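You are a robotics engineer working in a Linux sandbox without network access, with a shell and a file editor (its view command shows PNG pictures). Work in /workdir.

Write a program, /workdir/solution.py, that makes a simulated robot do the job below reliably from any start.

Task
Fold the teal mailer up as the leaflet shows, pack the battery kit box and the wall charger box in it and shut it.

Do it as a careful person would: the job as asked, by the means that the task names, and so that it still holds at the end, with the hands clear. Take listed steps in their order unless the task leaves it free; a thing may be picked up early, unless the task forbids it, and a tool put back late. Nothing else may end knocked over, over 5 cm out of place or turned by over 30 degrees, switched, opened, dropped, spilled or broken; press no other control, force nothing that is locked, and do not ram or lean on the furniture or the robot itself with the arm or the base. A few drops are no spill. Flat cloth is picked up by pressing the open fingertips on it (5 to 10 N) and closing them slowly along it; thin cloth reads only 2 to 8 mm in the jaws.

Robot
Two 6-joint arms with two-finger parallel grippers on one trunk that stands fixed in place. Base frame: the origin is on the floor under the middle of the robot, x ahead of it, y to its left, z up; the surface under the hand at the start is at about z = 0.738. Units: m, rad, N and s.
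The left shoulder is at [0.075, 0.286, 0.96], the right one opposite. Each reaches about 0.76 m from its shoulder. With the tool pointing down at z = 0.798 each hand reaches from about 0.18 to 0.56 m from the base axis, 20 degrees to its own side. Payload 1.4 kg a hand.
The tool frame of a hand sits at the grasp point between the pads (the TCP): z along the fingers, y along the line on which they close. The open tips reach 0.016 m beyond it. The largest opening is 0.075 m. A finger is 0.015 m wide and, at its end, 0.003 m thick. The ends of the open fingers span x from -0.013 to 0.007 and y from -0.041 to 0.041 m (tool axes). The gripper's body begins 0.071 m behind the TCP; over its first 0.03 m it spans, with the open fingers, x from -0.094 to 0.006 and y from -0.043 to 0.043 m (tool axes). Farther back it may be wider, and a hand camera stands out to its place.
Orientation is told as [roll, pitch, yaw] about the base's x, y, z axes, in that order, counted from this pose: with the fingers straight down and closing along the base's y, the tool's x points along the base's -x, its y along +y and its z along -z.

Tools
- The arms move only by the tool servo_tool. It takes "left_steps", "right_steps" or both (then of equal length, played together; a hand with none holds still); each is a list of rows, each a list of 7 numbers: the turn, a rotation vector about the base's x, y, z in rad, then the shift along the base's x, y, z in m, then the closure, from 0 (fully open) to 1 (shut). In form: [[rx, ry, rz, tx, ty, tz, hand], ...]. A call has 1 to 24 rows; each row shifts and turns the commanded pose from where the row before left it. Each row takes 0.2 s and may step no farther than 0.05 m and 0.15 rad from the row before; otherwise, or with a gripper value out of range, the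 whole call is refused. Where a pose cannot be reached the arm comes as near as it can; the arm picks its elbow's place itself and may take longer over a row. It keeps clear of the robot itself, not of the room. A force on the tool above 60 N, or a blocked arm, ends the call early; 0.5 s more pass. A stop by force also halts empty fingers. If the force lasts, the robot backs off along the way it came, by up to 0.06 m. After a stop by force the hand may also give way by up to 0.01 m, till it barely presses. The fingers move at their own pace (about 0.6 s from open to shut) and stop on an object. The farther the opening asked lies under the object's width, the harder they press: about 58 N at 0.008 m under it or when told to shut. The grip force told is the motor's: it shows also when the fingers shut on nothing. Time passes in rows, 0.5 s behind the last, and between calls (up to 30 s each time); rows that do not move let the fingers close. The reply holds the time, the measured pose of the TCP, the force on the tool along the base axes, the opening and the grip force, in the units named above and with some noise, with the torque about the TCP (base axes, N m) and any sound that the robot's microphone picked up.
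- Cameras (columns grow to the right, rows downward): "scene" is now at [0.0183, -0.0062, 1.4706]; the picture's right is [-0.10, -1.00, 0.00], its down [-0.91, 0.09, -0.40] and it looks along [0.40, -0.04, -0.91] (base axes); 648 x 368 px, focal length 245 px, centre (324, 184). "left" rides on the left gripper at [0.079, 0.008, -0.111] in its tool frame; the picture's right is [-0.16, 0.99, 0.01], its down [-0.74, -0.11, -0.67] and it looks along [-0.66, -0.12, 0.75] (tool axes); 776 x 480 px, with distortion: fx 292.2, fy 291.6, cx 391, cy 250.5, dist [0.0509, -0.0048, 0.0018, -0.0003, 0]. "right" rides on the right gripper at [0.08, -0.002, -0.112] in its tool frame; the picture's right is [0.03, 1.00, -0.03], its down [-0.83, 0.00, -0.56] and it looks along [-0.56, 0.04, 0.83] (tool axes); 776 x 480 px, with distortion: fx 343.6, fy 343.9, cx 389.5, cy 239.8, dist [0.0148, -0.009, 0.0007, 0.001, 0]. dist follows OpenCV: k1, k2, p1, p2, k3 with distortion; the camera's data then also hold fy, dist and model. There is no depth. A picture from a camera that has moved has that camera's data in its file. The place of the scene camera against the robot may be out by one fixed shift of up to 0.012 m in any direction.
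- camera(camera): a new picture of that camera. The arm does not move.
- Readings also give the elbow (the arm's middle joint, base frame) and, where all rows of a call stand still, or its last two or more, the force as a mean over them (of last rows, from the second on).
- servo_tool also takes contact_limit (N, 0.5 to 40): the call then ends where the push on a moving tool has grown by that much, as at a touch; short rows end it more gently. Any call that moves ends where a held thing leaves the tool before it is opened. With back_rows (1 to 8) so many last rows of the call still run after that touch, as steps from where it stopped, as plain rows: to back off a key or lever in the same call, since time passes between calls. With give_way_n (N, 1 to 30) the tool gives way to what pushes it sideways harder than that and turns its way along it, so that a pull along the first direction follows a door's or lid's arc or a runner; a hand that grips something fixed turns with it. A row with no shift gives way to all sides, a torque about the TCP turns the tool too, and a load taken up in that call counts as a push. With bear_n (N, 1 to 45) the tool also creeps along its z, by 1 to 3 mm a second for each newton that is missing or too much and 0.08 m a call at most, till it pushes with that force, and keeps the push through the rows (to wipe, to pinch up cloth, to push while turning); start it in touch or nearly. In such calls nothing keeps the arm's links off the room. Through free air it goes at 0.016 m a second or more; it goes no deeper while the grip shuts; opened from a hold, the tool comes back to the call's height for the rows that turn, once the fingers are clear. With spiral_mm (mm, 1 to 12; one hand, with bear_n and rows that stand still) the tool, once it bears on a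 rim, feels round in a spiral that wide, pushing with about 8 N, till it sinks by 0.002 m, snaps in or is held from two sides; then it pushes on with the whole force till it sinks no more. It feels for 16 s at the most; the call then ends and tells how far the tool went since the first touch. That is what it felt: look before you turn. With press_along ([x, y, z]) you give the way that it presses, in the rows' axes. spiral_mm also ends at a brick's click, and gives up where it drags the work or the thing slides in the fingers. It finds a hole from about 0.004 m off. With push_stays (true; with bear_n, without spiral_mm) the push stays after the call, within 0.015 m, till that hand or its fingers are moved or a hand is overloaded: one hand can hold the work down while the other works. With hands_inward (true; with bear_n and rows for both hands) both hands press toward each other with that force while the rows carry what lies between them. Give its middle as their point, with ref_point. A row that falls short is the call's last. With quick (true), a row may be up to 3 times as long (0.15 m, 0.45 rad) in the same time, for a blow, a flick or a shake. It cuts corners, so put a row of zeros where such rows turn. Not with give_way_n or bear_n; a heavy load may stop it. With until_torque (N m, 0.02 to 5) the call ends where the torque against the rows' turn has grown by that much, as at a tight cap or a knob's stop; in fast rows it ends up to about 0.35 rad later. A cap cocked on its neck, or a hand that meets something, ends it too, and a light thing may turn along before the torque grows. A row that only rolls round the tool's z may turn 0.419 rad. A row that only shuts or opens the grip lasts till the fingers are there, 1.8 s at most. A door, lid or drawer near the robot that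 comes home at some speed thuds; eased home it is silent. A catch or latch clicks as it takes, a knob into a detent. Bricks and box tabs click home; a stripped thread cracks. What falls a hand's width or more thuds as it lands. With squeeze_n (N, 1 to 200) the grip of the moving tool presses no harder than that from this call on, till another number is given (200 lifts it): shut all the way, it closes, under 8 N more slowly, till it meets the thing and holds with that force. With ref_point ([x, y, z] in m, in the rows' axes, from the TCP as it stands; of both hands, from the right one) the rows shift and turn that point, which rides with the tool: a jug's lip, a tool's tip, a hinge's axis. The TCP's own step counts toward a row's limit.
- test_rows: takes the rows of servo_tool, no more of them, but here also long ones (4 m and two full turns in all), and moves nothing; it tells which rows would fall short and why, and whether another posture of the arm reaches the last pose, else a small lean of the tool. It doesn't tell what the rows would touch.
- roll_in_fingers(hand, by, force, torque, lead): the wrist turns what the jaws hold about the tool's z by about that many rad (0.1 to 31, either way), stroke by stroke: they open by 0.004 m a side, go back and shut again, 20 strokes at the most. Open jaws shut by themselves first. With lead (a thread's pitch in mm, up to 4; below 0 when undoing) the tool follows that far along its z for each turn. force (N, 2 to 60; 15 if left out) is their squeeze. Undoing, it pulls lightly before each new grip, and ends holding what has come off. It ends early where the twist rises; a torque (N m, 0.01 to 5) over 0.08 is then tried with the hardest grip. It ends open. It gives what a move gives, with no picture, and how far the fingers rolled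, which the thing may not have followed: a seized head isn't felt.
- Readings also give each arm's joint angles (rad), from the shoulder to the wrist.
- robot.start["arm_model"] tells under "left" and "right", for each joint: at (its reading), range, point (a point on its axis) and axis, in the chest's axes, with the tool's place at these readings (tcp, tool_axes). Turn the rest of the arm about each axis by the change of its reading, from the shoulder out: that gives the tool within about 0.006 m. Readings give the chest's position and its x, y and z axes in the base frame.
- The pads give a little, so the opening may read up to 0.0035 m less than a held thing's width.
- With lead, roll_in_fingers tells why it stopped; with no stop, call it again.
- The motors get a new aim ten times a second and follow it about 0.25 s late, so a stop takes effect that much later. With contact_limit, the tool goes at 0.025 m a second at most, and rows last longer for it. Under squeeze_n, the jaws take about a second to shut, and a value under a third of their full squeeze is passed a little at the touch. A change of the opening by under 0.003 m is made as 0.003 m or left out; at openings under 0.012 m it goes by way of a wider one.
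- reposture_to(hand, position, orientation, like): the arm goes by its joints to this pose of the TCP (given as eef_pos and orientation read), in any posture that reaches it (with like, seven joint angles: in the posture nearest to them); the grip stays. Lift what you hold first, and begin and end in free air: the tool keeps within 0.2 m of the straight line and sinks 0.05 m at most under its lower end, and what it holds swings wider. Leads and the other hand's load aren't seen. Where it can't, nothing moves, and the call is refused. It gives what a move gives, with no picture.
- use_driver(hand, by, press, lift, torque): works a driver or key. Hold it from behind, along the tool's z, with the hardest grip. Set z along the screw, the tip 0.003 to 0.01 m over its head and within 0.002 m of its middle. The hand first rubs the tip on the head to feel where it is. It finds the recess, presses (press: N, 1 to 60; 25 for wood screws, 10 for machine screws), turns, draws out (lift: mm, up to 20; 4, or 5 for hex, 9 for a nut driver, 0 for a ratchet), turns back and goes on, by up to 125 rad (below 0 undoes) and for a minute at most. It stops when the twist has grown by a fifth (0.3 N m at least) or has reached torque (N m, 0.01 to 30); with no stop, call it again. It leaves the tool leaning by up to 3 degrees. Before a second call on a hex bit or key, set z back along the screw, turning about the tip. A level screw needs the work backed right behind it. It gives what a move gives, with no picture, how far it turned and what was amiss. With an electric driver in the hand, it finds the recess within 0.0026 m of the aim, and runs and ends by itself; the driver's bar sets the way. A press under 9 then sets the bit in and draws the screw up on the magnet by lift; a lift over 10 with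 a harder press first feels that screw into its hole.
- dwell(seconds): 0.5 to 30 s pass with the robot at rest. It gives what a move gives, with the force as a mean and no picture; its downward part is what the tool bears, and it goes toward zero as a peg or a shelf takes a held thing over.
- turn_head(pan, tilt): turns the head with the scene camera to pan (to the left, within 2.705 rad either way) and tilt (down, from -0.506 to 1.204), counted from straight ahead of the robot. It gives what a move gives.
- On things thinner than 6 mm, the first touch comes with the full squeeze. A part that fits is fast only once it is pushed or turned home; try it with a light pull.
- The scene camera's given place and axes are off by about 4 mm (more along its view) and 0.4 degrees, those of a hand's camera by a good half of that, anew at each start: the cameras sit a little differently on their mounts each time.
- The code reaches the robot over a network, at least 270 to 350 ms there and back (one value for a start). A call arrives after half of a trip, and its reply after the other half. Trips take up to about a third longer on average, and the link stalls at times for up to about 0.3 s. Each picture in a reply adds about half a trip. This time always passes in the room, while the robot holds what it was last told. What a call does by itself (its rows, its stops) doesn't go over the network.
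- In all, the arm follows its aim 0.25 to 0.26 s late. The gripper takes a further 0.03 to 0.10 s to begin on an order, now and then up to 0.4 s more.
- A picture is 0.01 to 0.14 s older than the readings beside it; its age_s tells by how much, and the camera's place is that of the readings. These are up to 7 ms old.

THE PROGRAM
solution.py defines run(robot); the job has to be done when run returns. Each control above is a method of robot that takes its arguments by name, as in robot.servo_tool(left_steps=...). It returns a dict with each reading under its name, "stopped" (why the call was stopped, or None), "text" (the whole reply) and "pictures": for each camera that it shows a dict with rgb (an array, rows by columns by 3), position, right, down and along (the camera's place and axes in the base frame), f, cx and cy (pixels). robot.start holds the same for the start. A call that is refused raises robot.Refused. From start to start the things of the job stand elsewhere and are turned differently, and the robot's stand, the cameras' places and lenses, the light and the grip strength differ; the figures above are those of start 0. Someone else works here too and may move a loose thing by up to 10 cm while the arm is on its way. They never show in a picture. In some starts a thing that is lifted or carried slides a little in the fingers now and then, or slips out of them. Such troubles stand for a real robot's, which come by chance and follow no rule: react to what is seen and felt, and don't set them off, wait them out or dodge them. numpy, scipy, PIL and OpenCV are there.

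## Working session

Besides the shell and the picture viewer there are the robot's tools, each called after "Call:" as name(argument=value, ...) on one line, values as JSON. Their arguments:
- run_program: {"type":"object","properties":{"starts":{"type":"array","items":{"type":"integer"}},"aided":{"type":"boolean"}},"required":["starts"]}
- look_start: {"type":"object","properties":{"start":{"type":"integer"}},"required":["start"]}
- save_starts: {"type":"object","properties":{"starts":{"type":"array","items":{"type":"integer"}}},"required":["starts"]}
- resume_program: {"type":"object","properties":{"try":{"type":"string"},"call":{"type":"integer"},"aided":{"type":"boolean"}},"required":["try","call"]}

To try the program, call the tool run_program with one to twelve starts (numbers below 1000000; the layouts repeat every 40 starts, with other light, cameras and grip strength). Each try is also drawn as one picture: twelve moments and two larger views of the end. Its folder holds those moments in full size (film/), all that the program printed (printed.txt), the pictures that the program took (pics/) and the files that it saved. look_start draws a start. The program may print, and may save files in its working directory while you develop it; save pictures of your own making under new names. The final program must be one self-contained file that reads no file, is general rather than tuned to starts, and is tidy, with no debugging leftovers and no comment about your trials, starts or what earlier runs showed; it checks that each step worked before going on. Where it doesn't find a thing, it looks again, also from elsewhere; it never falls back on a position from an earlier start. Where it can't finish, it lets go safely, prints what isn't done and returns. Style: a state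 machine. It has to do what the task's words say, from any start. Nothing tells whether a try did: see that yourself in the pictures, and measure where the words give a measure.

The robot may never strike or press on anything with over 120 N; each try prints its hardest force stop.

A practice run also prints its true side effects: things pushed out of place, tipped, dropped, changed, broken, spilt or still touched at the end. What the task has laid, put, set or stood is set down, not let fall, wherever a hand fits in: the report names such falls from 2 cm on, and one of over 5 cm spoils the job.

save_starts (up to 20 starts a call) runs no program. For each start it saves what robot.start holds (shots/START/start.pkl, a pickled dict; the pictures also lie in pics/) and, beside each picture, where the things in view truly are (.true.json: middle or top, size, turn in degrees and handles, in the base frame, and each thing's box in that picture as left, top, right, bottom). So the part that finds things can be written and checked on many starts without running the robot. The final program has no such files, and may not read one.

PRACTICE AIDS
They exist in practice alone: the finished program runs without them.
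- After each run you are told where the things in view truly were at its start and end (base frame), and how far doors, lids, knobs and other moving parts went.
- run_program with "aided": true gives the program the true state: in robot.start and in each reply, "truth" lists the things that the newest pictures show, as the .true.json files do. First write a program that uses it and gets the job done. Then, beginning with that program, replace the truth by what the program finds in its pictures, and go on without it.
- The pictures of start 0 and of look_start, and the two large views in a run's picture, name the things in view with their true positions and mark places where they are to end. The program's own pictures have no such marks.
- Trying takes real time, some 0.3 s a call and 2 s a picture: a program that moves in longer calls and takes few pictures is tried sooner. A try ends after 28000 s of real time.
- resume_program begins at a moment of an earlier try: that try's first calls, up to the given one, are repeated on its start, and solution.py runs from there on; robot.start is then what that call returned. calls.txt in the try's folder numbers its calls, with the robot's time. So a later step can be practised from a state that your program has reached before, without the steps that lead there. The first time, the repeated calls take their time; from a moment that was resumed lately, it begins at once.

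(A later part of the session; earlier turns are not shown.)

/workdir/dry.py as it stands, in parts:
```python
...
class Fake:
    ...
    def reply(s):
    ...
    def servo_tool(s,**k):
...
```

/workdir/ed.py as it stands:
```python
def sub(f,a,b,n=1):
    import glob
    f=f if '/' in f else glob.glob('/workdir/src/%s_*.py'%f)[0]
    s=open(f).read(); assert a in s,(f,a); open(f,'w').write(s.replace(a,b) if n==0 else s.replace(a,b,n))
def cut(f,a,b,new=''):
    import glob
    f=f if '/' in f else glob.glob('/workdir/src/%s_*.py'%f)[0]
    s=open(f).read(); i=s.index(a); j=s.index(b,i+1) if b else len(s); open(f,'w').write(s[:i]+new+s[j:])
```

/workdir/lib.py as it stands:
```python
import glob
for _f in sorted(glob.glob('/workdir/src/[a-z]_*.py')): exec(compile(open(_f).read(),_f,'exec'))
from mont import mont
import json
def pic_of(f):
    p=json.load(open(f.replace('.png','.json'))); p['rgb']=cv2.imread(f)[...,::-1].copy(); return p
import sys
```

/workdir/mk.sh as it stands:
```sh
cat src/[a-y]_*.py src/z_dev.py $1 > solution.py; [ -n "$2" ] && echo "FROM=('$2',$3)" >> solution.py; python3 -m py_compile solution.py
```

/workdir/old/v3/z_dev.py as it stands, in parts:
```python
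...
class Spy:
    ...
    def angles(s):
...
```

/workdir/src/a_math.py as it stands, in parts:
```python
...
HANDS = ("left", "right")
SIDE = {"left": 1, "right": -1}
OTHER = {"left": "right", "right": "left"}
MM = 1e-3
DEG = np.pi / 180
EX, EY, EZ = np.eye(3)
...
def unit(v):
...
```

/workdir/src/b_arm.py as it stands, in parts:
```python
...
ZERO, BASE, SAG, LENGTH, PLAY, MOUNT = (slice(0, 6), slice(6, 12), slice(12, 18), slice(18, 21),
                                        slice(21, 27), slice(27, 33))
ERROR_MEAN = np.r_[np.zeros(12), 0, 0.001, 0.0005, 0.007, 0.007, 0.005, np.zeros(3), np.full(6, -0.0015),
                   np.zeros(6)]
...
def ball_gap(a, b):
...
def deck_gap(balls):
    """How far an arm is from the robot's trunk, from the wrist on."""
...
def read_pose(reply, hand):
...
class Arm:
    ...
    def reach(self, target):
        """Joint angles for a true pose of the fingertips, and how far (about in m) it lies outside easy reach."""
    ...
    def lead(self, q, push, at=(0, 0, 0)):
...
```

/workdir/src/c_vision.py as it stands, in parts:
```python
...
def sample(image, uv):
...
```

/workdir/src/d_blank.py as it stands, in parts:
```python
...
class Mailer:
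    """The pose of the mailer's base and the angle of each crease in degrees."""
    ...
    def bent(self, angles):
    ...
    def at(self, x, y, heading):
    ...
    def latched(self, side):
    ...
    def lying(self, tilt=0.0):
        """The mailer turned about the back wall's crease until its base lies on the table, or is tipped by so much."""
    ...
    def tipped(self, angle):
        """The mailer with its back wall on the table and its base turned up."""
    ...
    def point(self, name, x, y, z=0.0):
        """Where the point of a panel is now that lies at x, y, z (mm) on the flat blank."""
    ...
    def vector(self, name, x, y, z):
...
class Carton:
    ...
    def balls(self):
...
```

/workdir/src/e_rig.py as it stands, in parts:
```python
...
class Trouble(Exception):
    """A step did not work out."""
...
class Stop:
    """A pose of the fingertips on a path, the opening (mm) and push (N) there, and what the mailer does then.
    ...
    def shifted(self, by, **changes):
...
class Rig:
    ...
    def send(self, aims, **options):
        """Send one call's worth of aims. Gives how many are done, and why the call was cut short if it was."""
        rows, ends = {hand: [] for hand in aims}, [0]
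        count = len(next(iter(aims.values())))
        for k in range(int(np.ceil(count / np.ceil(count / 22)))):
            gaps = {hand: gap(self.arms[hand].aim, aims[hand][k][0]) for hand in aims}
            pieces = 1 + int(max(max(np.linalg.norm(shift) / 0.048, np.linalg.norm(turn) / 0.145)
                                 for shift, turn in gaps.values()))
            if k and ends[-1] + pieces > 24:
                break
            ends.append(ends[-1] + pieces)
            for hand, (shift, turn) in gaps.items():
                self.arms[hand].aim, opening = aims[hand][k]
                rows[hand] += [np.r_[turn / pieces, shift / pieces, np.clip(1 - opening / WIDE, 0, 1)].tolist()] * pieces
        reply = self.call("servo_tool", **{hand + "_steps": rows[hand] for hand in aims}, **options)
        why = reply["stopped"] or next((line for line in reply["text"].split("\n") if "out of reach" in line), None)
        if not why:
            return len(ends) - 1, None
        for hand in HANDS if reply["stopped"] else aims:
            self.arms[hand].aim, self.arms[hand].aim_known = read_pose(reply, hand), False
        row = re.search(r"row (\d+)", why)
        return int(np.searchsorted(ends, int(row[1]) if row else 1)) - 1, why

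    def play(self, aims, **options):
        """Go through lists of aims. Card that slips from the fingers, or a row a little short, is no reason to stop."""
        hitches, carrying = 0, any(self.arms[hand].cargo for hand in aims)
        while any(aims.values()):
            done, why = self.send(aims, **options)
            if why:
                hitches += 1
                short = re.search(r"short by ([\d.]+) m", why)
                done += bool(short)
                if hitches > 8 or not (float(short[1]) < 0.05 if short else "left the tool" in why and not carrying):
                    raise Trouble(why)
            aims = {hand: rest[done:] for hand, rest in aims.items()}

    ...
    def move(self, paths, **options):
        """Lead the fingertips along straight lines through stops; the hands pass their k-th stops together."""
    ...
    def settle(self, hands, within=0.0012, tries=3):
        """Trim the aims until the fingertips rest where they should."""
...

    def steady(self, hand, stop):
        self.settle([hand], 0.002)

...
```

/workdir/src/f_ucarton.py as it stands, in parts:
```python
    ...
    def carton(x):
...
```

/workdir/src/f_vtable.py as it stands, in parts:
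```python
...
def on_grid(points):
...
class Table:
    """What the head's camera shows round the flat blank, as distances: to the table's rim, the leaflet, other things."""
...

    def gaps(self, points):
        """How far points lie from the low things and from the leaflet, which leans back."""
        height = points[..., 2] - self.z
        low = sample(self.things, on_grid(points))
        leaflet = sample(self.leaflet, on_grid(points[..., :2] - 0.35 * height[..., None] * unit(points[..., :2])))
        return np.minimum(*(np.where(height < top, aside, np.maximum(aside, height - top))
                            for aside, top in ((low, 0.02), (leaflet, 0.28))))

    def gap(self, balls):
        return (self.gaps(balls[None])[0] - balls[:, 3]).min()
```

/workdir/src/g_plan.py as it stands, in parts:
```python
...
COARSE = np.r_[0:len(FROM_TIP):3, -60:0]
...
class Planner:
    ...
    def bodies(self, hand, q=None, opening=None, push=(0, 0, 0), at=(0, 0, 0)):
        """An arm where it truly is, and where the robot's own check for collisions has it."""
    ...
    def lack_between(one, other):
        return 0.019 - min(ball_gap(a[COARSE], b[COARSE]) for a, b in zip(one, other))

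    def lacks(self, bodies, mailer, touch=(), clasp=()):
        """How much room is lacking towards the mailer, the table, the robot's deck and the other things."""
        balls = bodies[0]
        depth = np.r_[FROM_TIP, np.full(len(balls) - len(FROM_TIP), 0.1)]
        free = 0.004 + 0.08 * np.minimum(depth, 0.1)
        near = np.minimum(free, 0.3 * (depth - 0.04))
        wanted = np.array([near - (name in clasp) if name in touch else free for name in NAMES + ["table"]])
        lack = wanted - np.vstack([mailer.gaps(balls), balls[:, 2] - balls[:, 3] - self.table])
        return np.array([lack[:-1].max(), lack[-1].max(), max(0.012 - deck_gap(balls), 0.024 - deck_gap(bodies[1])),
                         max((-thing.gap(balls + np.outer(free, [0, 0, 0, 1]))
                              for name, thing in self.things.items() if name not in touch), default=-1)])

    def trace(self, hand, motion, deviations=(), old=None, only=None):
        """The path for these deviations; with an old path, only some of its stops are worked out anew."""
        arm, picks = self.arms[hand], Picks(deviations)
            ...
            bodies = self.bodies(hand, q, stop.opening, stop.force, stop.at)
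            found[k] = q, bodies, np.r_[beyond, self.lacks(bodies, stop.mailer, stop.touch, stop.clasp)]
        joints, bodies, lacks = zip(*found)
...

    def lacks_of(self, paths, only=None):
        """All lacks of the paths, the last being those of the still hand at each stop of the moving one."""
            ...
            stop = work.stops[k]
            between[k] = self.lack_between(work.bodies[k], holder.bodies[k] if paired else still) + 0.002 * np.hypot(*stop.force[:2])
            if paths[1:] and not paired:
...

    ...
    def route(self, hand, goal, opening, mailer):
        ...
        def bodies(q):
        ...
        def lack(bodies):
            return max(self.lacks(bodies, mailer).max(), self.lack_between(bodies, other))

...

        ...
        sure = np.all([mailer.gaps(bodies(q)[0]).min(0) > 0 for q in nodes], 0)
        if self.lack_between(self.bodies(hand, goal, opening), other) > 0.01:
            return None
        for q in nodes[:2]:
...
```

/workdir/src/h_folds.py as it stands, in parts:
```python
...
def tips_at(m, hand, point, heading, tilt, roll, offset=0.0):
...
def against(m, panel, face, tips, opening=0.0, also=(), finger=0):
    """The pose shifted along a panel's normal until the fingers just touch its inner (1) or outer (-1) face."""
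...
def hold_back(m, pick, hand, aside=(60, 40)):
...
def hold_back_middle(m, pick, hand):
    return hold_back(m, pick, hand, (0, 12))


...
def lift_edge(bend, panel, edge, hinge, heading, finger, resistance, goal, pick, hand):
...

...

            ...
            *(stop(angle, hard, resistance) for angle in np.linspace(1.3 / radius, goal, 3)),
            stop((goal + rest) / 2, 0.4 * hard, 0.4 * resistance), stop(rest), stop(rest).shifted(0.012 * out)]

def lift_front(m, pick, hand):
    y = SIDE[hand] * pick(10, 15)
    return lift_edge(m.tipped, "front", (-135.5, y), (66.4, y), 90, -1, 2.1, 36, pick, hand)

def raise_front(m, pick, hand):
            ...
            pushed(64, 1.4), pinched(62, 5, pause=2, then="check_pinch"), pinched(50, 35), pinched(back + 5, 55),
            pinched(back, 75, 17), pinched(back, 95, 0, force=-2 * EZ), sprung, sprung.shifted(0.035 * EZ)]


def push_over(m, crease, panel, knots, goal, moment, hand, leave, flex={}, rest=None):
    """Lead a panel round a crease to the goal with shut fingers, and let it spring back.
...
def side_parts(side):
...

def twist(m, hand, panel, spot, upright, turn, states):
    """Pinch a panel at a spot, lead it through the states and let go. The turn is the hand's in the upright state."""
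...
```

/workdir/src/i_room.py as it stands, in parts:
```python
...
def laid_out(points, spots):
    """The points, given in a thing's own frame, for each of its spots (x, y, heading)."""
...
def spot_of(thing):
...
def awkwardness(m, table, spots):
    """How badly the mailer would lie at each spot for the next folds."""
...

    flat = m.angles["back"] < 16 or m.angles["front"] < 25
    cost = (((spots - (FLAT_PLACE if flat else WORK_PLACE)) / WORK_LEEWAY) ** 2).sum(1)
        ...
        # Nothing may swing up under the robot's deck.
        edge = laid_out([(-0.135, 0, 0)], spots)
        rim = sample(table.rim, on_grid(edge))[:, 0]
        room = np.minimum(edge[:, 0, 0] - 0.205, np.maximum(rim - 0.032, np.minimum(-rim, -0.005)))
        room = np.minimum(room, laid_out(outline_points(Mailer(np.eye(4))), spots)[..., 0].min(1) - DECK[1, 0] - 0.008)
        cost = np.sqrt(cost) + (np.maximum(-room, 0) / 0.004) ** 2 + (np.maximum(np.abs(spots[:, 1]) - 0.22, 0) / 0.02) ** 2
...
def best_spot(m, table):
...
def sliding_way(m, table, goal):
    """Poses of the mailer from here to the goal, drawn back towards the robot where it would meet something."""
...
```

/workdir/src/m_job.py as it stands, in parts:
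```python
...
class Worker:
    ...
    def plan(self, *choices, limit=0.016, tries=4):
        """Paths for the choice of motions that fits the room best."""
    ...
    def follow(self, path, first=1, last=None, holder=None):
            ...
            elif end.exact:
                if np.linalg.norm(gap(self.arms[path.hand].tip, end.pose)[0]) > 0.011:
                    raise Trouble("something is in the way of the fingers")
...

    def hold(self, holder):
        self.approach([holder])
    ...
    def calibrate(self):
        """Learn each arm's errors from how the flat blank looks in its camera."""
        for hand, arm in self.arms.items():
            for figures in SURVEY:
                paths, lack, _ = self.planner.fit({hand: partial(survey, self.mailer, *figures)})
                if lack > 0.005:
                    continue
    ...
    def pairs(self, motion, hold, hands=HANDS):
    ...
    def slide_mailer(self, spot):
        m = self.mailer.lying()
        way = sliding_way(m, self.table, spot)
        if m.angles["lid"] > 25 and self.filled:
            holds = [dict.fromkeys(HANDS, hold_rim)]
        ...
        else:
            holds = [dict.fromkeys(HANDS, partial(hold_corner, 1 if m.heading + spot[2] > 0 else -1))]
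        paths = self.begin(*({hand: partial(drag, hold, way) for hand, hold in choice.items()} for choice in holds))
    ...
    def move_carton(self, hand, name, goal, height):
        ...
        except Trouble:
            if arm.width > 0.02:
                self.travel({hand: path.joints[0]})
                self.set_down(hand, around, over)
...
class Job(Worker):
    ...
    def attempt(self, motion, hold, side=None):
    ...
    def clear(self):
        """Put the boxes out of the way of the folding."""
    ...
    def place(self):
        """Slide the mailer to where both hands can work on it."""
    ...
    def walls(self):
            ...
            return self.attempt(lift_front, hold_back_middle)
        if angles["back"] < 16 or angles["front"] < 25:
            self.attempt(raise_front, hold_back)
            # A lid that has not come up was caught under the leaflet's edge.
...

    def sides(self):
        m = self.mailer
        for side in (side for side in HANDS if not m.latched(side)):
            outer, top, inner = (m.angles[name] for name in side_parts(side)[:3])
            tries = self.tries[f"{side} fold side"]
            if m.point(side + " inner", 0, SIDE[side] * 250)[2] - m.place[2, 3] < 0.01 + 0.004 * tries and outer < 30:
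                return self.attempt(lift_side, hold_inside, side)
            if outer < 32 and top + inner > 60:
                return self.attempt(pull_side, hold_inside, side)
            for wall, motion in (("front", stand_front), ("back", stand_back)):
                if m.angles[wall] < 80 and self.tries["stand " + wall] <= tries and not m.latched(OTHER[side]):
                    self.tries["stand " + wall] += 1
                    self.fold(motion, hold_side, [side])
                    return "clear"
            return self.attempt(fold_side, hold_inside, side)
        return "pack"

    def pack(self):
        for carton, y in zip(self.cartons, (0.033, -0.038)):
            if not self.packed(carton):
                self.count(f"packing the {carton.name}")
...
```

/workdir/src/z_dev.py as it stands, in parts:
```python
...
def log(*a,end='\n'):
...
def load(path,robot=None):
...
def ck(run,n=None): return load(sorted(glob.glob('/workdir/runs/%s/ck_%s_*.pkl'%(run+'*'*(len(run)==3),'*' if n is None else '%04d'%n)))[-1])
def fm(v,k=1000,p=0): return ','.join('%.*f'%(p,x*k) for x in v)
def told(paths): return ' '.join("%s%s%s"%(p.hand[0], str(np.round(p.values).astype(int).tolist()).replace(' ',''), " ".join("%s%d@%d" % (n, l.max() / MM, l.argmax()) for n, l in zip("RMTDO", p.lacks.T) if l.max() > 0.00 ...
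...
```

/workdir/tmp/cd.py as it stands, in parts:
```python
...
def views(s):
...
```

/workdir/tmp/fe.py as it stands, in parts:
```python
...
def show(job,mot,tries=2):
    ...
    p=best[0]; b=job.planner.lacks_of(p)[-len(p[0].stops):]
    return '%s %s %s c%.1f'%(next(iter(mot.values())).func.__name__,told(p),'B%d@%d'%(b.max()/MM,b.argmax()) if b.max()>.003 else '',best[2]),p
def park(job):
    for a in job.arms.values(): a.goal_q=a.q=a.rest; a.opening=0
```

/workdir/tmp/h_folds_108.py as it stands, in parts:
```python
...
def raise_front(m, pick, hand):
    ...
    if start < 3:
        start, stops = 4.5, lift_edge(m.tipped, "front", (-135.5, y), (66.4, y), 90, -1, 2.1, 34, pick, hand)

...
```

```bash
cd /workdir && cat >> lib.py <<'E'
class Fix:
    def __init__(s,v): s.v=list(v); s.values=[]
    def __call__(s,a,b): return s.v.pop(0)
E
cat > tmp/q2.py <<'E'
from lib import *
for run,n,w,mo,v,hv in [('109_start9',156,'right',raise_front,[65,86,24,-18,-18],[107,75,72,3,9]),('109_start9',186,'right',raise_front,[61,80,18,-10,-19],[106,66,79,10,15]),('109_start9',218,'right',raise_front,[67,85,24,-16,-18],[107,76,74,2,11]),('109_start30',186,'right',lift_front,[24,21],[107,7,56,16,29]),('109_start12',126,'right',raise_front,[73,81,23,-7,-20],[107,79,79,-2,5]),('109_start1',198,'right',raise_front,[58,79,15,-20,-15],[103,85,98,6,12])]:
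    job=ck(run,n); P=job.planner; h=OTHER[w]
    hs=hold_back(job.mailer,Fix(hv),h)[-1]; hq=job.arms[h].reach(hs.pose)[0]
    print(run,n,fm(job.arms[h].errors[ZERO],100),fm(job.arms[w].errors[ZERO],100))
    out=[]
    for k,s in enumerate(mo(job.mailer.lying(),Fix(v),w)):
        if not s.held: break
        q=job.arms[w].reach(s.pose)[0]; b=P.bodies(w,q,s.opening,s.force,s.at); hb=P.bodies(h,hq,0,hs.force-np.multiply(s.force,[.5,.5,0]))
        rd=job.arms[h].balls(hq,0,(0,0,0))
        def g(a,b):
            d=cdist(a[:,:3],b[:,:3])-a[:,3:]-b[:,3]; i,j=np.unravel_index(d.argmin(),d.shape); return '%.0f'%(d.min()*1000),(int(i-len(a)),int(j-len(b)))
        t=g(b[0],hb[0]),g(b[1],hb[1]),g(b[1],rd)
        if min(int(x[0]) for x in t)<28: out.append('%d: %s %s%s %s%s'%(k,t[0][0],*t[1],*t[2]))
    print('   ',' | '.join(out))
E
python3 - < tmp/q2.py; grep "other arm" runs/109_start9/log.txt | head -2
```

```text
109_start9 156 -0,-0,1,2,-2,-1 -1,1,0,2,0,7
    5: 41 25(-61, -13) 40(-18, -14) | 6: 43 23(-62, -13) 28(-61, -11) | 7: 33 26(-159, -13) 26(-61, -10) | 9: 38 25(-62, -13) 26(-61, -11) | 10: 44 27(-61, -13) 41(-60, -12) | 11: 44 25(-61, -12) 38(-60, -11) | 12: 46 23(-61, -11) 38(-60, -10)
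109_start9 186 -0,-0,1,2,-2,-1 -1,1,0,2,0,7
    0: 25 32(-61, -14) 24(-18, -14) | 1: 29 27(-18, -14) 25(-18, -14) | 2: 26 23(-18, -14) 23(-18, -14) | 3: 23 26(-18, -14) 21(-18, -14) | 4: 23 20(-61, -13) 25(-18, -14) | 5: 29 19(-61, -13) 30(-61, -12) | 6: 34 22(-62, -13) 23(-61, -11) | 7: 30 24(-159, -13) 24(-61, -10) | 8: 29 25(-158, -13) 26(-62, -10) | 9: 33 23(-62, -13) 23(-61, -11) | 10: 28 23(-61, -14) 29(-18, -14) | 11: 30 22(-61, -13) 31(-18, -12) | 12: 28 23(-60, -12) 28(-18, -11)
109_start9 218 -0,-0,1,2,-2,-1 -1,1,0,2,0,7
    4: 40 26(-61, -13) 42(-18, -14) | 5: 45 25(-61, -13) 32(-61, -12) | 6: 35 29(-159, -14) 27(-61, -11) | 9: 35 29(-62, -13) 27(-61, -11) | 10: 46 27(-61, -14) 39(-60, -13) | 11: 46 25(-61, -13) 38(-60, -11) | 12: 46 25(-61, -12) 37(-60, -10)
109_start30 186 0,1,0,4,2,-1 -0,-1,-2,7,1,-3
    8: 25 19(-61, -13) 33(-18, -14) | 9: 21 12(-61, -13) 30(-61, -12) | 10: 24 30(-61, -14) 30(-18, -14)
109_start12 126 0,0,1,-2,1,-1 -0,-0,0,-3,-1,-8
    
109_start1 198 -1,1,-0,-0,-2,-7 1,-1,1,-6,-1,5
    8: 24 38(-159, -11) 22(-61, -8) | 12: 27 35(-60, -11) 26(-18, -9)
   [168] right hand out of reach, approached as far as the arm can: row 10 (row 10: the arm would meet the other arm; s
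   [170] left hand out of reach, approached as far as the arm can: row 1 (row 1: the arm would meet the other arm; shor
```

```bash
cd /workdir && awk '$1>=524 && $1<=552' runs/109_start1/moves.txt | cut -c1-130;  awk '$1>=371 && $1<=383' runs/109_start12/moves.txt | cut -c1-130; ls shots | wc -l; ls tmp/*.py | tr '\n' ' '; cat tmp/rim.py | head -20; cat > tmp/q3.py <<'E'
from lib import *
job=ck('109_start0',65); m=job.mailer
print(spot_of(m)*[1000,1000,57.3],best_spot(m,job.table)*[1000,1000,57.3])
E
python3 - < tmp/q3.py
cat > exp/t1.py <<'E'
MOST=0
def SETUP(job):
    holder,=job.plan({'left':partial(hold_back,job.mailer)})
    job.hold(holder); R=job.rig.robot
    z=[0,0,0,0,0,0,1]
    def show(r): log(fm(r['left_eef_pos']),fm(r['left_force'],1),fm(r['right_eef_pos']),fm(r['right_force'],1),r['stopped'],[l for l in r['text'].split('\n') if 'reach' in l])
    show(R.servo_tool(left_steps=[z]*2,right_steps=[z]*2))
    show(R.servo_tool(left_steps=[z]*16,right_steps=[[0,0,0,0,-0.02,0.045,1]]*16))
    show(R.servo_tool(left_steps=[z]*2,right_steps=[z]*2))
    show(R.servo_tool(left_steps=[z]*2,right_steps=[z]*2))
E
sh mk.sh exp/t1.py 109_start9 156
```

```text
526 |l -19,44,4 e-2.7,2.0,0.7 F-1,0,22 p0,0,-18 w0.0 q2.08
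529 |l -20,44,4 e-3.0,2.1,0.4 F-1,1,24 p0,0,-18 w0.0 q2.08 |r -2,-221,15 e-1.0,-0.2,0.8 F0,0,2 p0,0,0 w75.0 q1.86
533 |l -18,40,5 e-1.6,-1.5,1.0 F-1,5,25 p0,-4,-18 w0.0 q2.08 |r -7,-225,10 e-6.3,-4.4,-5.6 F-1,-9,-2 p-0,9,0 w60.1 q1.86
534 |l -19,41,4 e-2.4,-0.6,0.6 F-1,2,23 p0,0,-18 w0.0 q2.08 |r -3,-230,22 e-2.4,-0.6,-3.3 F3,2,-1 p0,0,0 w59.4 q1.88
535 |l -17,41,39 e0.1,-1.0,-0.1 F-0,0,-1 p0,0,0 w0.0 q2.05
544 |l -17,35,4 e-3.4,1.4,0.1 F-1,2,22 p0,0,-18 w0.0 q2.08
546 |l -17,35,4 e-3.3,1.4,-0.1 F-1,2,23 p0,0,-18 w0.0 q2.08 |r 8,-264,4 e-3.3,1.6,2.6 F-3,-0,3 p0,0,0 w0.0 q1.96
550 |l -17,35,4 e-3.2,1.5,-0.2 F-1,1,23 p0,0,-18 w0.0 q2.08 |r 10,-261,4 e-2.3,-21.3,2.4 F-5,-16,13 p0,0,0 w0.0 q1.95
552 |l -14,34,5 e3.9,-1.5,2.6 F0,1,17 p0,0,-10 w0.0 q2.08 |r -10,-323,95 e-0.2,1.8,-0.4 F0,1,-1 p0,0,0 w0.0 q1.98
373 |l -14,40,5 e-4.7,2.0,0.7 F-1,1,23 p0,0,-18 w0.0 q2.26
376 |l -14,40,5 e-4.6,2.1,0.7 F-1,2,24 p0,0,-18 w0.0 q2.26 |r 10,-221,13 e0.4,0.2,1.4 F1,1,1 p0,0,0 w75.0 q1.19
380 |l -12,39,6 e-3.0,0.7,1.7 F-2,5,25 p0,-4,-18 w0.0 q2.25 |r 11,-176,20 e1.1,45.1,5.9 F-1,-2,-4 p-0,9,0 w58.7 q1.17
382 |l -11,40,6 e3.3,2.2,1.5 F1,1,14 p0,0,-10 w0.0 q2.25 |r 10,-194,139 e2.6,1.5,0.4 F-1,1,-1 p0,0,0 w70.9 q1.02
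40
tmp/b1.py tmp/c1.py tmp/cd.py tmp/ct.py tmp/e1.py tmp/far.py tmp/fe.py tmp/feas.py tmp/fit.py tmp/fs.py tmp/h_folds_108.py tmp/pl.py tmp/pl2.py tmp/pl3.py tmp/q1.py tmp/q2.py tmp/rect.py tmp/rim.py tmp/t.py tmp/t1.py tmp/t2.py tmp/t3.py tmp/t4.py tmp/tm.py tmp/tr.py tmp/v.py import sys; sys.path.insert(0,'/workdir')
from lib import *
from mont import mont
ims=[]
for s in (1,5,9,18,23,37):
    f=sorted(glob.glob('/workdir/runs/100_start%d/sight_*.pkl'%s)); job=ck('100_start%d'%s)
    d=rich(pickle.load(open(f[2],'rb')))
    for v in (d['views'][1],d['views'][2]):
        xs,ys=np.arange(0.34,0.10,-0.001),np.arange(0.3,-0.2,-0.001)
        P=np.stack(np.broadcast_arrays(xs[:,None],ys[None],job.table.z),-1)
        px=v.project(P).astype(np.float32)
        im=cv2.remap(np.ascontiguousarray(v.rgb[...,::-1]),px[...,0],px[...,1],cv2.INTER_LINEAR)
        r=sample(job.table.rim,on_grid(P))
        dots=(np.arange(len(ys))%12<2)[None]
        im[(np.abs(r)<0.0007)&dots]=(0,0,255); im[(np.abs(r-0.02)<0.0007)&dots]=(255,0,0)
        cv2.putText(im,'%d x=%.2f'%(s,v.pose[0,3]),(3,12),0,0.4,(0,255,255),1); ims.append(im)
mont(ims,'/workdir/tmp/m.png',2,0.9)
[318.  111.  -32.4] [345.  10.  36.]
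```

Call:
resume_program(try="109_start9", call=156)

```text
start 9: the program ran to its end; ended at 325 s after 7 calls; force stops 0; side effects: post box back is still touched; picture: runs/110_start9/film.png
truly, at the start (base frame, m): teal mailer middle [0.447, 0.158, 0.743], turned -133.0 degrees; battery kit box middle [0.364, -0.176, 0.751], turned -142.0 degrees; teal mailer inside top [0.45, 0.155, 0.745], turned -133.0 degrees; wall charger box middle [0.612, -0.173, 0.755], turned 112.0 degrees; lens ring middle [0.426, -0.456, 0.756], turned -125.0 degrees; lens ring middle [0.452, -0.418, 0.756], turned -125.0 degrees; loudspeaker middle [0.464, -0.488, 0.758], turned -125.0 degrees; yellow cloth middle [0.493, 0.638, 0.76], its own corners [[0.577, 0.646, 0.748], [0.523, 0.587, 0.744], [0.406, 0.621, 0.743], [0.46, 0.752, 0.744]], 29% lying open; sim reader middle [0.494, -0.445, 0.758], turned -125.0 degrees; camera module middle [0.486, -0.371, 0.758], turned -125.0 degrees; charging coil middle [0.51, -0.538, 0.756], turned -125.0 degrees; parts carrier middle [0.516, -0.435, 0.749], turned -125.0 degrees; vibration motor middle [0.525, -0.401, 0.758], turned -125.0 degrees; camera module middle [0.512, -0.333, 0.758], turned -125.0 degrees; teal mailer left front ear middle [0.467, 0.325, 0.743], turned to -0.0 degrees (shut 90.0, open 0.0); phone battery pack middle [0.552, -0.479, 0.759], turned -125.0 degrees
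truly, at the end (base frame, m): teal mailer middle [0.412, 0.14, 0.753], turned -86.0 degrees; battery kit box middle [0.36, -0.353, 0.752], turned 150.0 degrees; teal mailer inside top [0.416, 0.14, 0.754], turned -86.0 degrees; wall charger box middle [0.283, -0.274, 0.755], turned -59.0 degrees; teal mailer back wall middle [0.512, 0.147, 0.743], turned to 8.4 degrees (shut 90.0, open 0.0); teal mailer left back ear middle [0.501, 0.281, 0.743], turned to 0.1 degrees (shut 90.0, open 0.0); teal mailer lid middle [0.611, 0.154, 0.743], turned to 0.2 degrees (shut 90.0, open 0.0); teal mailer left lid wing middle [0.604, 0.277, 0.743], turned to 0.0 degrees (shut 90.0, open 0.0); teal mailer left outer wall middle [0.402, 0.282, 0.754], turned to 1.6 degrees (shut 90.0, open 0.0); teal mailer left wall top middle [0.4, 0.32, 0.755], turned to -0.2 degrees (shut 90.0, open 0.0); teal mailer left inner wall middle [0.397, 0.357, 0.756], turned to 0.1 degrees (shut 90.0, open 0.0); teal mailer right back ear middle [0.521, 0.012, 0.743], turned to 0.1 degrees (shut 90.0, open 0.0); teal mailer tuck flap middle [0.707, 0.161, 0.744], turned to -0.0 degrees (shut 90.0, open 0.0); teal mailer right lid wing middle [0.621, 0.031, 0.743], turned to 0.1 degrees (shut 90.0, open 0.0); teal mailer front wall middle [0.313, 0.132, 0.768], turned to 1.1 degrees (shut 90.0, open 0.0); teal mailer left front ear middle [0.304, 0.267, 0.768], turned to 0.1 degrees (shut 90.0, open 0.0)
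truly, parts that move: teal mailer left front ear turns from 90 (shut) to 0 (open) degrees: -0 at the start, -0 to 0.1 on the way, 0.1 at the end; teal mailer front wall turns from 90 (shut) to 0 (open) degrees: 0 at the start, 0 to 6.9 on the way, 1.1 at the end; teal mailer right front ear turns from 90 (shut) to 0 (open) degrees: -0 at the start, -0 to 0.4 on the way, 0.4 at the end; teal mailer left outer wall turns from 90 (shut) to 0 (open) degrees: 0 at the start, 0 to 3.6 on the way, 1.6 at the end; teal mailer right outer wall turns from 90 (shut) to 0 (open) degrees: 0 at the start, 0 to 4 on the way, 1.4 at the end; teal mailer back wall turns from 90 (shut) to 0 (open) degrees: -0 at the start, -0 to 31 on the way, 8.4 at the end; teal mailer left wall top turns from 90 (shut) to 0 (open) degrees: 0 at the start, -0.3 to 0 on the way, -0.2 at the end; teal mailer right wall top turns from 90 (shut) to 0 (open) degrees: 0 at the start, 0 to 0 on the way, -0 at the end
```

```bash
cd /workdir && cat runs/110*/log.txt | cut -c1-600
```

```text
resumed /workdir/runs/109_start9/ck_0156_.pkl
156 PLAN hold_back l[106,60,90,-15,5]  0s
507,195,754 3,-1,31 410,-1,1017 -4,-2,-3 None []
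   [161] right hand out of reach, approached as far as the arm can: row 1 (row 1: joint 4 at its end (1 is at the shoul
507,195,754 2,-1,31 414,-11,1048 -3,-1,-3 None ['right hand out of reach, approached as far as the arm can: row 1 (row 1: joint 4 at its end (1 is at the shoulder); short by 0.017 m and 0.0 rad)']
507,195,754 2,-0,30 412,-13,1047 -2,-1,-0 None []
507,195,754 3,-1,30 412,-13,1047 -2,-1,-0 None []
END clear 163 real 9 cpu 1
```

```bash
cd /workdir && python3 - <<'E'
from ed import *
# out of reach: only the hands that fell short are re-based
sub('e','''        for hand in HANDS if reply["stopped"] else aims:
            self.arms[hand].aim, self.arms[hand].aim_known = read_pose(reply, hand), False
''','''        for hand, arm in self.arms.items():
            if reply["stopped"] or hand + " hand out of reach" in reply["text"]:
                arm.aim, arm.aim_known = read_pose(reply, hand), False
''')
sub('e',"done += bool(short)","done += hitches * bool(short)")
sub('e','''    def steady(self, hand, stop):''','''    def arrive(self, hand):
        self.settle([hand], tries=1)
        shift = gap(self.arms[hand].tip, self.arms[hand].goal)[0]
        if np.linalg.norm(shift) > 0.009 and self.arms[hand].force @ unit(shift) < -4:
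            raise Trouble("something is in the way of the fingers")
        self.settle([hand], tries=2)

    def steady(self, hand, stop):''')
cut('m','''                if np.linalg.norm(gap(self.arms[path.hand].tip, end.pose)[0]) > 0.011:''','''    def hold(self''','''                self.rig.arrive(path.hand)

''')
# margins
sub('g','''        return 0.019 - min(ball_gap(a[COARSE], b[COARSE]) for a, b in zip(one, other))''',
'''        between = min(ball_gap(a[COARSE], b[COARSE]) for a, b in zip(one, other))
        return np.interp(between, [-0.1, 0.02, 0.036, 0.136], [0.244, 0.004, 0, -0.2])''')
sub('g',"max(0.012 - deck_gap(balls), 0.024 - deck_gap(bodies[1])),","2 * max(0.012 - deck_gap(balls), 0.024 - deck_gap(bodies[1])),")
sub('g'," + 0.002 * np.hypot(*stop.force[:2])"," + 0.0005 * np.hypot(*stop.force[:2])")
sub('g',"other) > 0.01:\n            return None","other) > 0.018:\n            return None")
sub('g','''            found[k] = q, bodies, np.r_[beyond,''','''            strain = 0.15 * (np.abs(arm.lead(q, stop.force, stop.at)).max() - 0.23)
            found[k] = q, bodies, np.r_[max(beyond, strain),''')
sub('g','''            return max(self.lacks(bodies, mailer).max(), self.lack_between(bodies, other))''',
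'''            around = self.things.get("surroundings")
            return max(self.lacks(bodies, mailer).max(), self.lack_between(bodies, other), -around.gap(bodies[0], 0.07) if around else -1)''')
sub('src/f_vtable.py',"def gaps(self, points):","def gaps(self, points, tall=0.02):")
sub('src/f_vtable.py',"((low, 0.02), (leaflet","((low, tall), (leaflet")
sub('src/f_vtable.py','''    def gap(self, balls):
        return (self.gaps(balls[None])[0]''','''    def gap(self, balls, tall=0.02):
        return (self.gaps(balls[None], tall)[0]''')
# motions
sub('h',"(0, 12))","(35, 55))")
sub('h',"y = SIDE[hand] * pick(10, 15)","y = SIDE[hand] * pick(40, 45)")
sub('h',"90, -1, 2.1, 36, pick","90, -1, 2.1, 34, pick")
sub('h',"stop(rest).shifted(0.012 * out)]","stop(rest).shifted(0.012 * out), stop(rest).shifted(0.02 * out + 0.03 * EZ)]")
sub('h',"sprung, sprung.shifted(0.035 * EZ)]\n\n\ndef push_over","sprung, sprung.shifted(0.07 * EZ)]\n\n\ndef push_over")
cut('i','''        edge = laid_out([(-0.135, 0, 0)]''','''        room = np.minimum(room, laid''','''        edge = laid_out([(-0.135, 0.05, 0), (-0.135, -0.05, 0)], spots)
        rim = sample(table.rim, on_grid(edge))
        room = np.minimum(edge[..., 0].max(1) - 0.212, np.maximum(rim - 0.032, np.minimum(-rim, -0.005)).min(1))
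''')
sub('m','''        way = sliding_way(m, self.table, spot)
''','''        move = spot - spot_of(m)
        way = sliding_way(m, self.table, spot_of(m) + move / max(1, abs(move[2]) / (50 * DEG)))
''')
sub('m',"holds = [dict.fromkeys(HANDS, partial(hold_corner, 1 if m.heading + spot[2] > 0 else -1))]","holds = [dict.fromkeys(HANDS, partial(hold_corner, diagonal)) for diagonal in (1, -1)]")
sub('m',"            if arm.width > 0.02:\n","            if abs(arm.width - carton.size[1]) < 0.008:\n")
sub('m','angles["back"] < 16 or angles["front"] < 25:\n            self.attempt','angles["back"] < 10 or angles["front"] < 25:\n            self.attempt')
sub('i','flat = m.angles["back"] < 16','flat = m.angles["back"] < 10')
cut('m','''    def sides(self):''','''    def pack(self''','''    def sides(self):
        m = self.mailer
        tries = {side: self.tries[side + " fold side"] for side in HANDS if not m.latched(side)}
        if len(tries) == 1 and m.angles["lid"] > 3 + 2 * self.tries["lean lid"]:
            return self.attempt(lean_lid, hold_wall, *tries)
        for side in tries:
            outer, top, inner = (m.angles[name] for name in side_parts(side)[:3])
            edge = m.point(side + " inner", 0, SIDE[side] * 250)[2] - m.place[2, 3]
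            if edge < 0.015 + 0.003 * (tries[side] - self.tries[side + " lift side"] // 2) and outer < 30:
                return self.attempt(lift_side, hold_inside, side)
            if outer < 32 and top + inner > 60:
                return self.attempt(pull_side, hold_inside, side)
        for side in tries:
            for wall, motion in (("front", stand_front), ("back", stand_back)):
                if len(tries) == 2 and m.angles[wall] < 80 and self.tries["stand " + wall] <= tries[side]:
                    return self.attempt(motion, hold_inside)
            return self.attempt(fold_side, hold_inside, side)
        return "pack"

''')
sub('m','self.tries["lean lid"]:','sum(self.tries[side + " lean lid"] for side in HANDS):')
sub('h','''def twist(m, hand''','''def lean_lid(m, pick, hand):
    """Push back a lid that hangs over the box."""
    x, y, turn = pick(240, 15), SIDE[hand] * pick(60, 30), (pick(90, 40), pick(30, 25), pick(-35, 20))

    def stop(lid, force=0.0):
        now = m.bent({"lid": lid})
        tips = against(now, "lid", 1, tips_at(m, hand, now.point("lid", x, y), *turn), also=["flap"])
        return Stop(tips, 0, now.vector("lid", 0, 0, -force), now, ("lid", "flap"))

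    first, last, off = stop(m.angles["lid"]), stop(-5), m.vector("base", -0.02, 0, 0)
    return [first.shifted(off), first, stop(-8, 1), stop(-20, 2), last, last.shifted(off)]


def twist(m, hand''')
E
cat tmp/tm.py | head -30; cat lib.py; ls runs | awk -F_ '{print $2}' | sort | uniq -c | sort -k2 | tr '\n' ' '
```

```text
exec(open('tmp/cd.py').read())
def pic(v,T,ms=(),cs=()):
    im=np.dstack([v.from_above(v.rgb[...,k],T.z) for k in (2,1,0)]).astype(np.uint8); Z=2
    im=cv2.resize(im,None,fx=Z,fy=Z)
    for f,col in ((T.rim>0,(255,0,0)),(T.things<0,(0,255,255)),(T.leaflet<0,(0,0,255)),(T.plain>0.05,(0,255,0))):
        cv2.drawContours(im,[c*Z for c in cv2.findContours(f.astype(np.uint8),cv2.RETR_LIST,1)[0]],-1,col)
    for m in ms:
        for n in NAMES: cv2.polylines(im,[(on_grid(apply(m.frames[n],PANELS[n].corners))*Z).astype(np.int32)],True,(255,0,255))
    for c in cs: cv2.polylines(im,[(on_grid(c.points(np.insert(SQUARE,2,0,1)))*Z).astype(np.int32)],True,(255,255,0))
    return im[70*Z:240*Z,20*Z:300*Z][::-1,::-1]
if __name__=='__main__' and 'NOPIC' not in globals():
  ims=[]
  for s in ST[:9]:
    d,V,C=views(s); v=V[0]; t=time.time(); T=Table(v,Mailer(d['place']),C.values())
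    ims.append(pic(v,T))
  print(time.time()-t)
  mont(ims,'tmp/m.png',3,1)
import glob
for _f in sorted(glob.glob('/workdir/src/[a-z]_*.py')): exec(compile(open(_f).read(),_f,'exec'))
from mont import mont
import json
def pic_of(f):
    p=json.load(open(f.replace('.png','.json'))); p['rgb']=cv2.imread(f)[...,::-1].copy(); return p
import sys
class Fix:
    def __init__(s,v): s.v=list(v); s.values=[]
    def __call__(s,a,b): return s.v.pop(0)
      2 start0       7 start1       1 start10       1 start11       1 start12       1 start15       1 start16      11 start18      30 start2       1 start22       4 start23       6 start25       2 start28       1 start30      52 start35       6 start37       1 start4       4 start5       6 start9 
```

```bash
cd /workdir && cat tmp/cd.py | head -20; cat > tmp/all40.py <<'E'
import sys; sys.path.insert(0,'/workdir')
ARG=sys.argv[1:]; sys.argv=sys.argv[:1]
exec(open('tmp/cd.py').read())
job=ck('109_start9',123)
for a in job.arms.values(): a.errors=ERROR_MEAN.copy()
def pl(mo,ho,hands=HANDS):
    p=job.plan(*job.pairs(mo,ho,hands),limit=9,tries=1); l=job.planner.lacks_of(p); b=l[-len(p[0].stops):]
    return '' if l.max()<0.005 else '\n    %s %s %s'%(mo.__name__,told(p),'B%d@%d'%(b.max()/MM,b.argmax()) if b.max()>.003 else '')
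for s in eval(ARG[0]):
    d,V,C=views(s); m=Mailer(d['place']); T=Table(V[0],m,C.values())
    job.things.clear(); job.things['surroundings']=job.table=T; job.planner.table=T.z
    sp=best_spot(m,T); m=m.at(*sp); out='%d flat %s c%.1f'%(s,fm(sp*[1,1,.0573]),awkwardness(m,T,sp[None])[0])
    up=m.bent({'front':42,'back':42}); sp=best_spot(up,T); out+=' work %s c%.1f'%(fm(sp*[1,1,.0573]),awkwardness(up,T,sp[None])[0])
    if 'f' in ARG[1]:
        job.mailer=m; out+=pl(lift_front,hold_back_middle)
        job.mailer=m.tipped(8); out+=pl(raise_front,hold_back)
    if 'w' in ARG[1]:
        m=up.at(*sp); ears={f'{a} {b} ear':86 for a in HANDS for b in ('front','back')}
        job.mailer=m=m.bent(ears|{'front':82,'back':68,'left inner':20,'right inner':20})
        out+=pl(lift_side,hold_inside,['right'])+pl(stand_back,hold_inside)
        job.mailer=m=m.bent({'back':84}); out+=pl(fold_side,hold_inside,['left'])+pl(fold_side,hold_inside,['right']).replace('side','side1')
        job.mailer=m.bent({'back':88,'front':88,'lid':1}|dict.fromkeys(side_parts('left'),90)); out+=pl(fold_side,hold_inside,['right'])
        job.mailer=m.bent({'back':88,'front':88,'lid':1}|dict.fromkeys(side_parts('right'),90)); out+=pl(fold_side,hold_inside,['left']).replace('side','side2')
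    print(out,flush=True)
E
export OMP_NUM_THREADS=1 OPENBLAS_NUM_THREADS=1; (timeout 560 python3 tmp/all40.py "range(0,40,2)" fw > tmp/a0.txt 2>&1 &  timeout 560 python3 tmp/all40.py "range(1,40,2)" fw > tmp/a1.txt 2>&1; wait); cat tmp/a0.txt tmp/a1.txt
```

```text
from lib import *
def views(s):
    d=pickle.load(open('/workdir/runs/064_start%d/data.pkl'%s,'rb')); V=[]
    for c,p,T,free in d['V']:
        v=View(c,p); v.pose=T; v.free=free; V.append(v)
    C={}
    for n in CARTONS:
        t=d['truth'][n]; p=d['off']@pose(t['centre'],rotv(t['yaw']*DEG*EZ)); p[2,3]-=t['size'][2]/2; C[n]=Carton(n,p,np.array(t['size']))
    return d,V,C
ST=(2,5,9,10,15,16,22,23,28,37)
def crop(v,cs,R=70,z=2):
    c=cs[0]; uv=v.project(c.place[:3,3]); im=cv2.getRectSubPix(v.rgb,(2*R,2*R),(float(uv[0]),float(uv[1]))); im=cv2.resize(im,None,fx=z,fy=z,interpolation=cv2.INTER_CUBIC)[...,::-1].copy()
    for c,col in zip(cs,((255,0,255),(0,0,255))):
        for k in (0,1):
            P=(v.project(apply(c.place,np.array([[-.5,-.5,k],[.5,-.5,k],[.5,.5,k],[-.5,.5,k]])*c.size))-uv+R)*z-0.5
            for p in P: cv2.circle(im,tuple(int(x*16) for x in p),24,col,-1,cv2.LINE_AA,4)
    return im
Traceback (most recent call last):
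  File "/workdir/tmp/all40.py", line 10, in <module>
    d,V,C=views(s); m=Mailer(d['place']); T=Table(V[0],m,C.values())
          ~~~~~^^^
  File "<string>", line 3, in views
FileNotFoundError: [Errno 2] No such file or directory: '/workdir/runs/064_start0/data.pkl'
Traceback (most recent call last):
  File "/workdir/tmp/all40.py", line 10, in <module>
    d,V,C=views(s); m=Mailer(d['place']); T=Table(V[0],m,C.values())
          ~~~~~^^^
  File "<string>", line 3, in views
FileNotFoundError: [Errno 2] No such file or directory: '/workdir/runs/064_start1/data.pkl'
```

```bash
cd /workdir && python3 - <<'E'
from ed import *
sub('tmp/all40.py',"    d,V,C=views(s); m=Mailer(d['place']); T=Table(V[0],m,C.values())\n","""    f=sorted(glob.glob('runs/1*_start%d/ck_00[345]*.pkl'%s))
    if f: j=load(f[-1]); m,T=j.mailer,j.table
    else: d,V,C=views(s); m=Mailer(d['place']); T=Table(V[0],m,C.values())
""")
E
export OMP_NUM_THREADS=1 OPENBLAS_NUM_THREADS=1; (timeout 570 python3 tmp/all40.py "0,1,5,9,12,18,2" fw > tmp/a0.txt 2>&1 &  timeout 570 python3 tmp/all40.py "23,30,37,10,22,15,16,28" fw > tmp/a1.txt 2>&1; wait); cat tmp/a0.txt tmp/a1.txt
```

```text
0 flat 325,145,20 c11.6 work 425,70,0 c0.0
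    lift_front r[85,24]D22@1 l[105,33,84,-1,8] 
    raise_front r[78,76,38,-5,-27] l[107,78,64,-18,0]R8@2 
    fold_side r[12,18,34,55] l[-14,35,37,25,4] B6@19
    fold_side2 l[12,19,34,54] r[-12,35,44,24,4] B6@19
1 flat 365,160,0 c4.3 work 425,130,0 c0.7
    fold_side r[12,3,34,48]O3@1 l[-14,34,35,26,3] B5@19
5 flat 375,160,4 c2.7 work 425,100,0 c0.2
    raise_front l[57,77,-1,-10,-19] r[102,87,110,16,-6]R6@0 B22@8
    fold_side r[9,30,34,48] l[-14,34,36,25,4] B5@19
    fold_side2 l[12,18,34,55] r[-12,34,44,24,4] B5@19
9 flat 395,160,4 c2.5 work 425,70,0 c0.0
    fold_side1 r[10,0,34,48]O6@1 l[-13,35,42,26,11] 
    fold_side r[8,38,34,48]O7@1 l[-14,35,37,25,4] B5@19
    fold_side2 l[12,18,34,55] r[-12,35,44,24,4] B6@19
12 flat 355,85,4 c4.1 work 425,160,0 c1.7
    lift_front l[-4,24]D6@1 r[107,82,67,13,10] 
    fold_side r[12,1,34,48]O5@1 l[-14,34,35,26,3] B4@19
18 flat 325,70,-24 c19.8 work 395,85,0 c10.5
    lift_front l[85,24]D7@12 r[106,41,92,-8,1] 
    fold_side1 r[12,6,34,48]O19@1 l[-13,35,42,26,10] 
    fold_side r[8,8,34,47]O19@1 l[-14,35,33,26,5] B6@19
    fold_side2 l[12,18,34,55] r[-12,34,44,24,4] B6@19
2 flat 395,100,4 c0.6 work 425,55,0 c0.0
    fold_side r[13,41,34,49]T5@2 O5@1 l[-14,35,38,25,4] B6@19
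    fold_side2 l[12,18,34,55] r[-12,34,45,24,4] B6@19
23 flat 355,175,8 c6.0 work 415,10,-4 c3.5
    fold_side r[12,18,34,55] l[-14,35,38,25,4] B6@19
    fold_side2 l[12,18,34,55] r[-12,34,44,24,4] B7@19
30 flat 405,115,4 c1.8 work 425,70,0 c0.0
    lift_front l[62,6] r[102,74,91,7,-13] B5@8
    fold_side r[12,18,34,55] l[-14,35,37,25,4] B6@19
    fold_side2 l[12,18,34,55] r[-12,35,44,24,4] B6@19
37 flat 385,70,4 c3.1 work 425,70,0 c0.0
    fold_side r[12,18,34,55] l[-14,35,37,25,4] B6@19
    fold_side2 l[12,18,34,55] r[-12,35,44,24,4] B6@19
10 flat 405,220,-16 c4.3 work 425,70,-4 c2.0
    raise_front l[39,88,17,-13,-15] r[112,95,96,19,-8]R4@0 B23@8
    fold_side r[12,18,34,55] l[-14,34,36,25,4] B6@19
    fold_side2 l[12,18,34,55] r[-12,34,44,24,4] B5@19
22 flat 385,100,-28 c6.6 work 425,160,0 c1.7
15 flat 405,115,0 c1.1 work 425,70,0 c0.0
    fold_side r[10,25,34,48] l[-14,35,37,25,4] B6@19
    fold_side2 l[12,18,34,55] r[-12,35,44,24,4] B6@19
16 flat 395,115,4 c2.2 work 425,100,-4 c0.8
    stand_back r[195,125,12,10,62]M3@2 l[-12,35,45,26,12] B43@8
    fold_side r[12,28,34,51] l[-14,34,35,26,3] B5@19
    fold_side2 l[12,18,34,55] r[-11,36,45,24,3] B5@19
28 flat 405,115,4 c1.8 work 425,70,0 c0.0
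    fold_side r[12,18,34,55] l[-14,35,37,25,4] B6@19
    fold_side2 l[12,14,34,48] r[-12,35,44,24,4] B6@19
```

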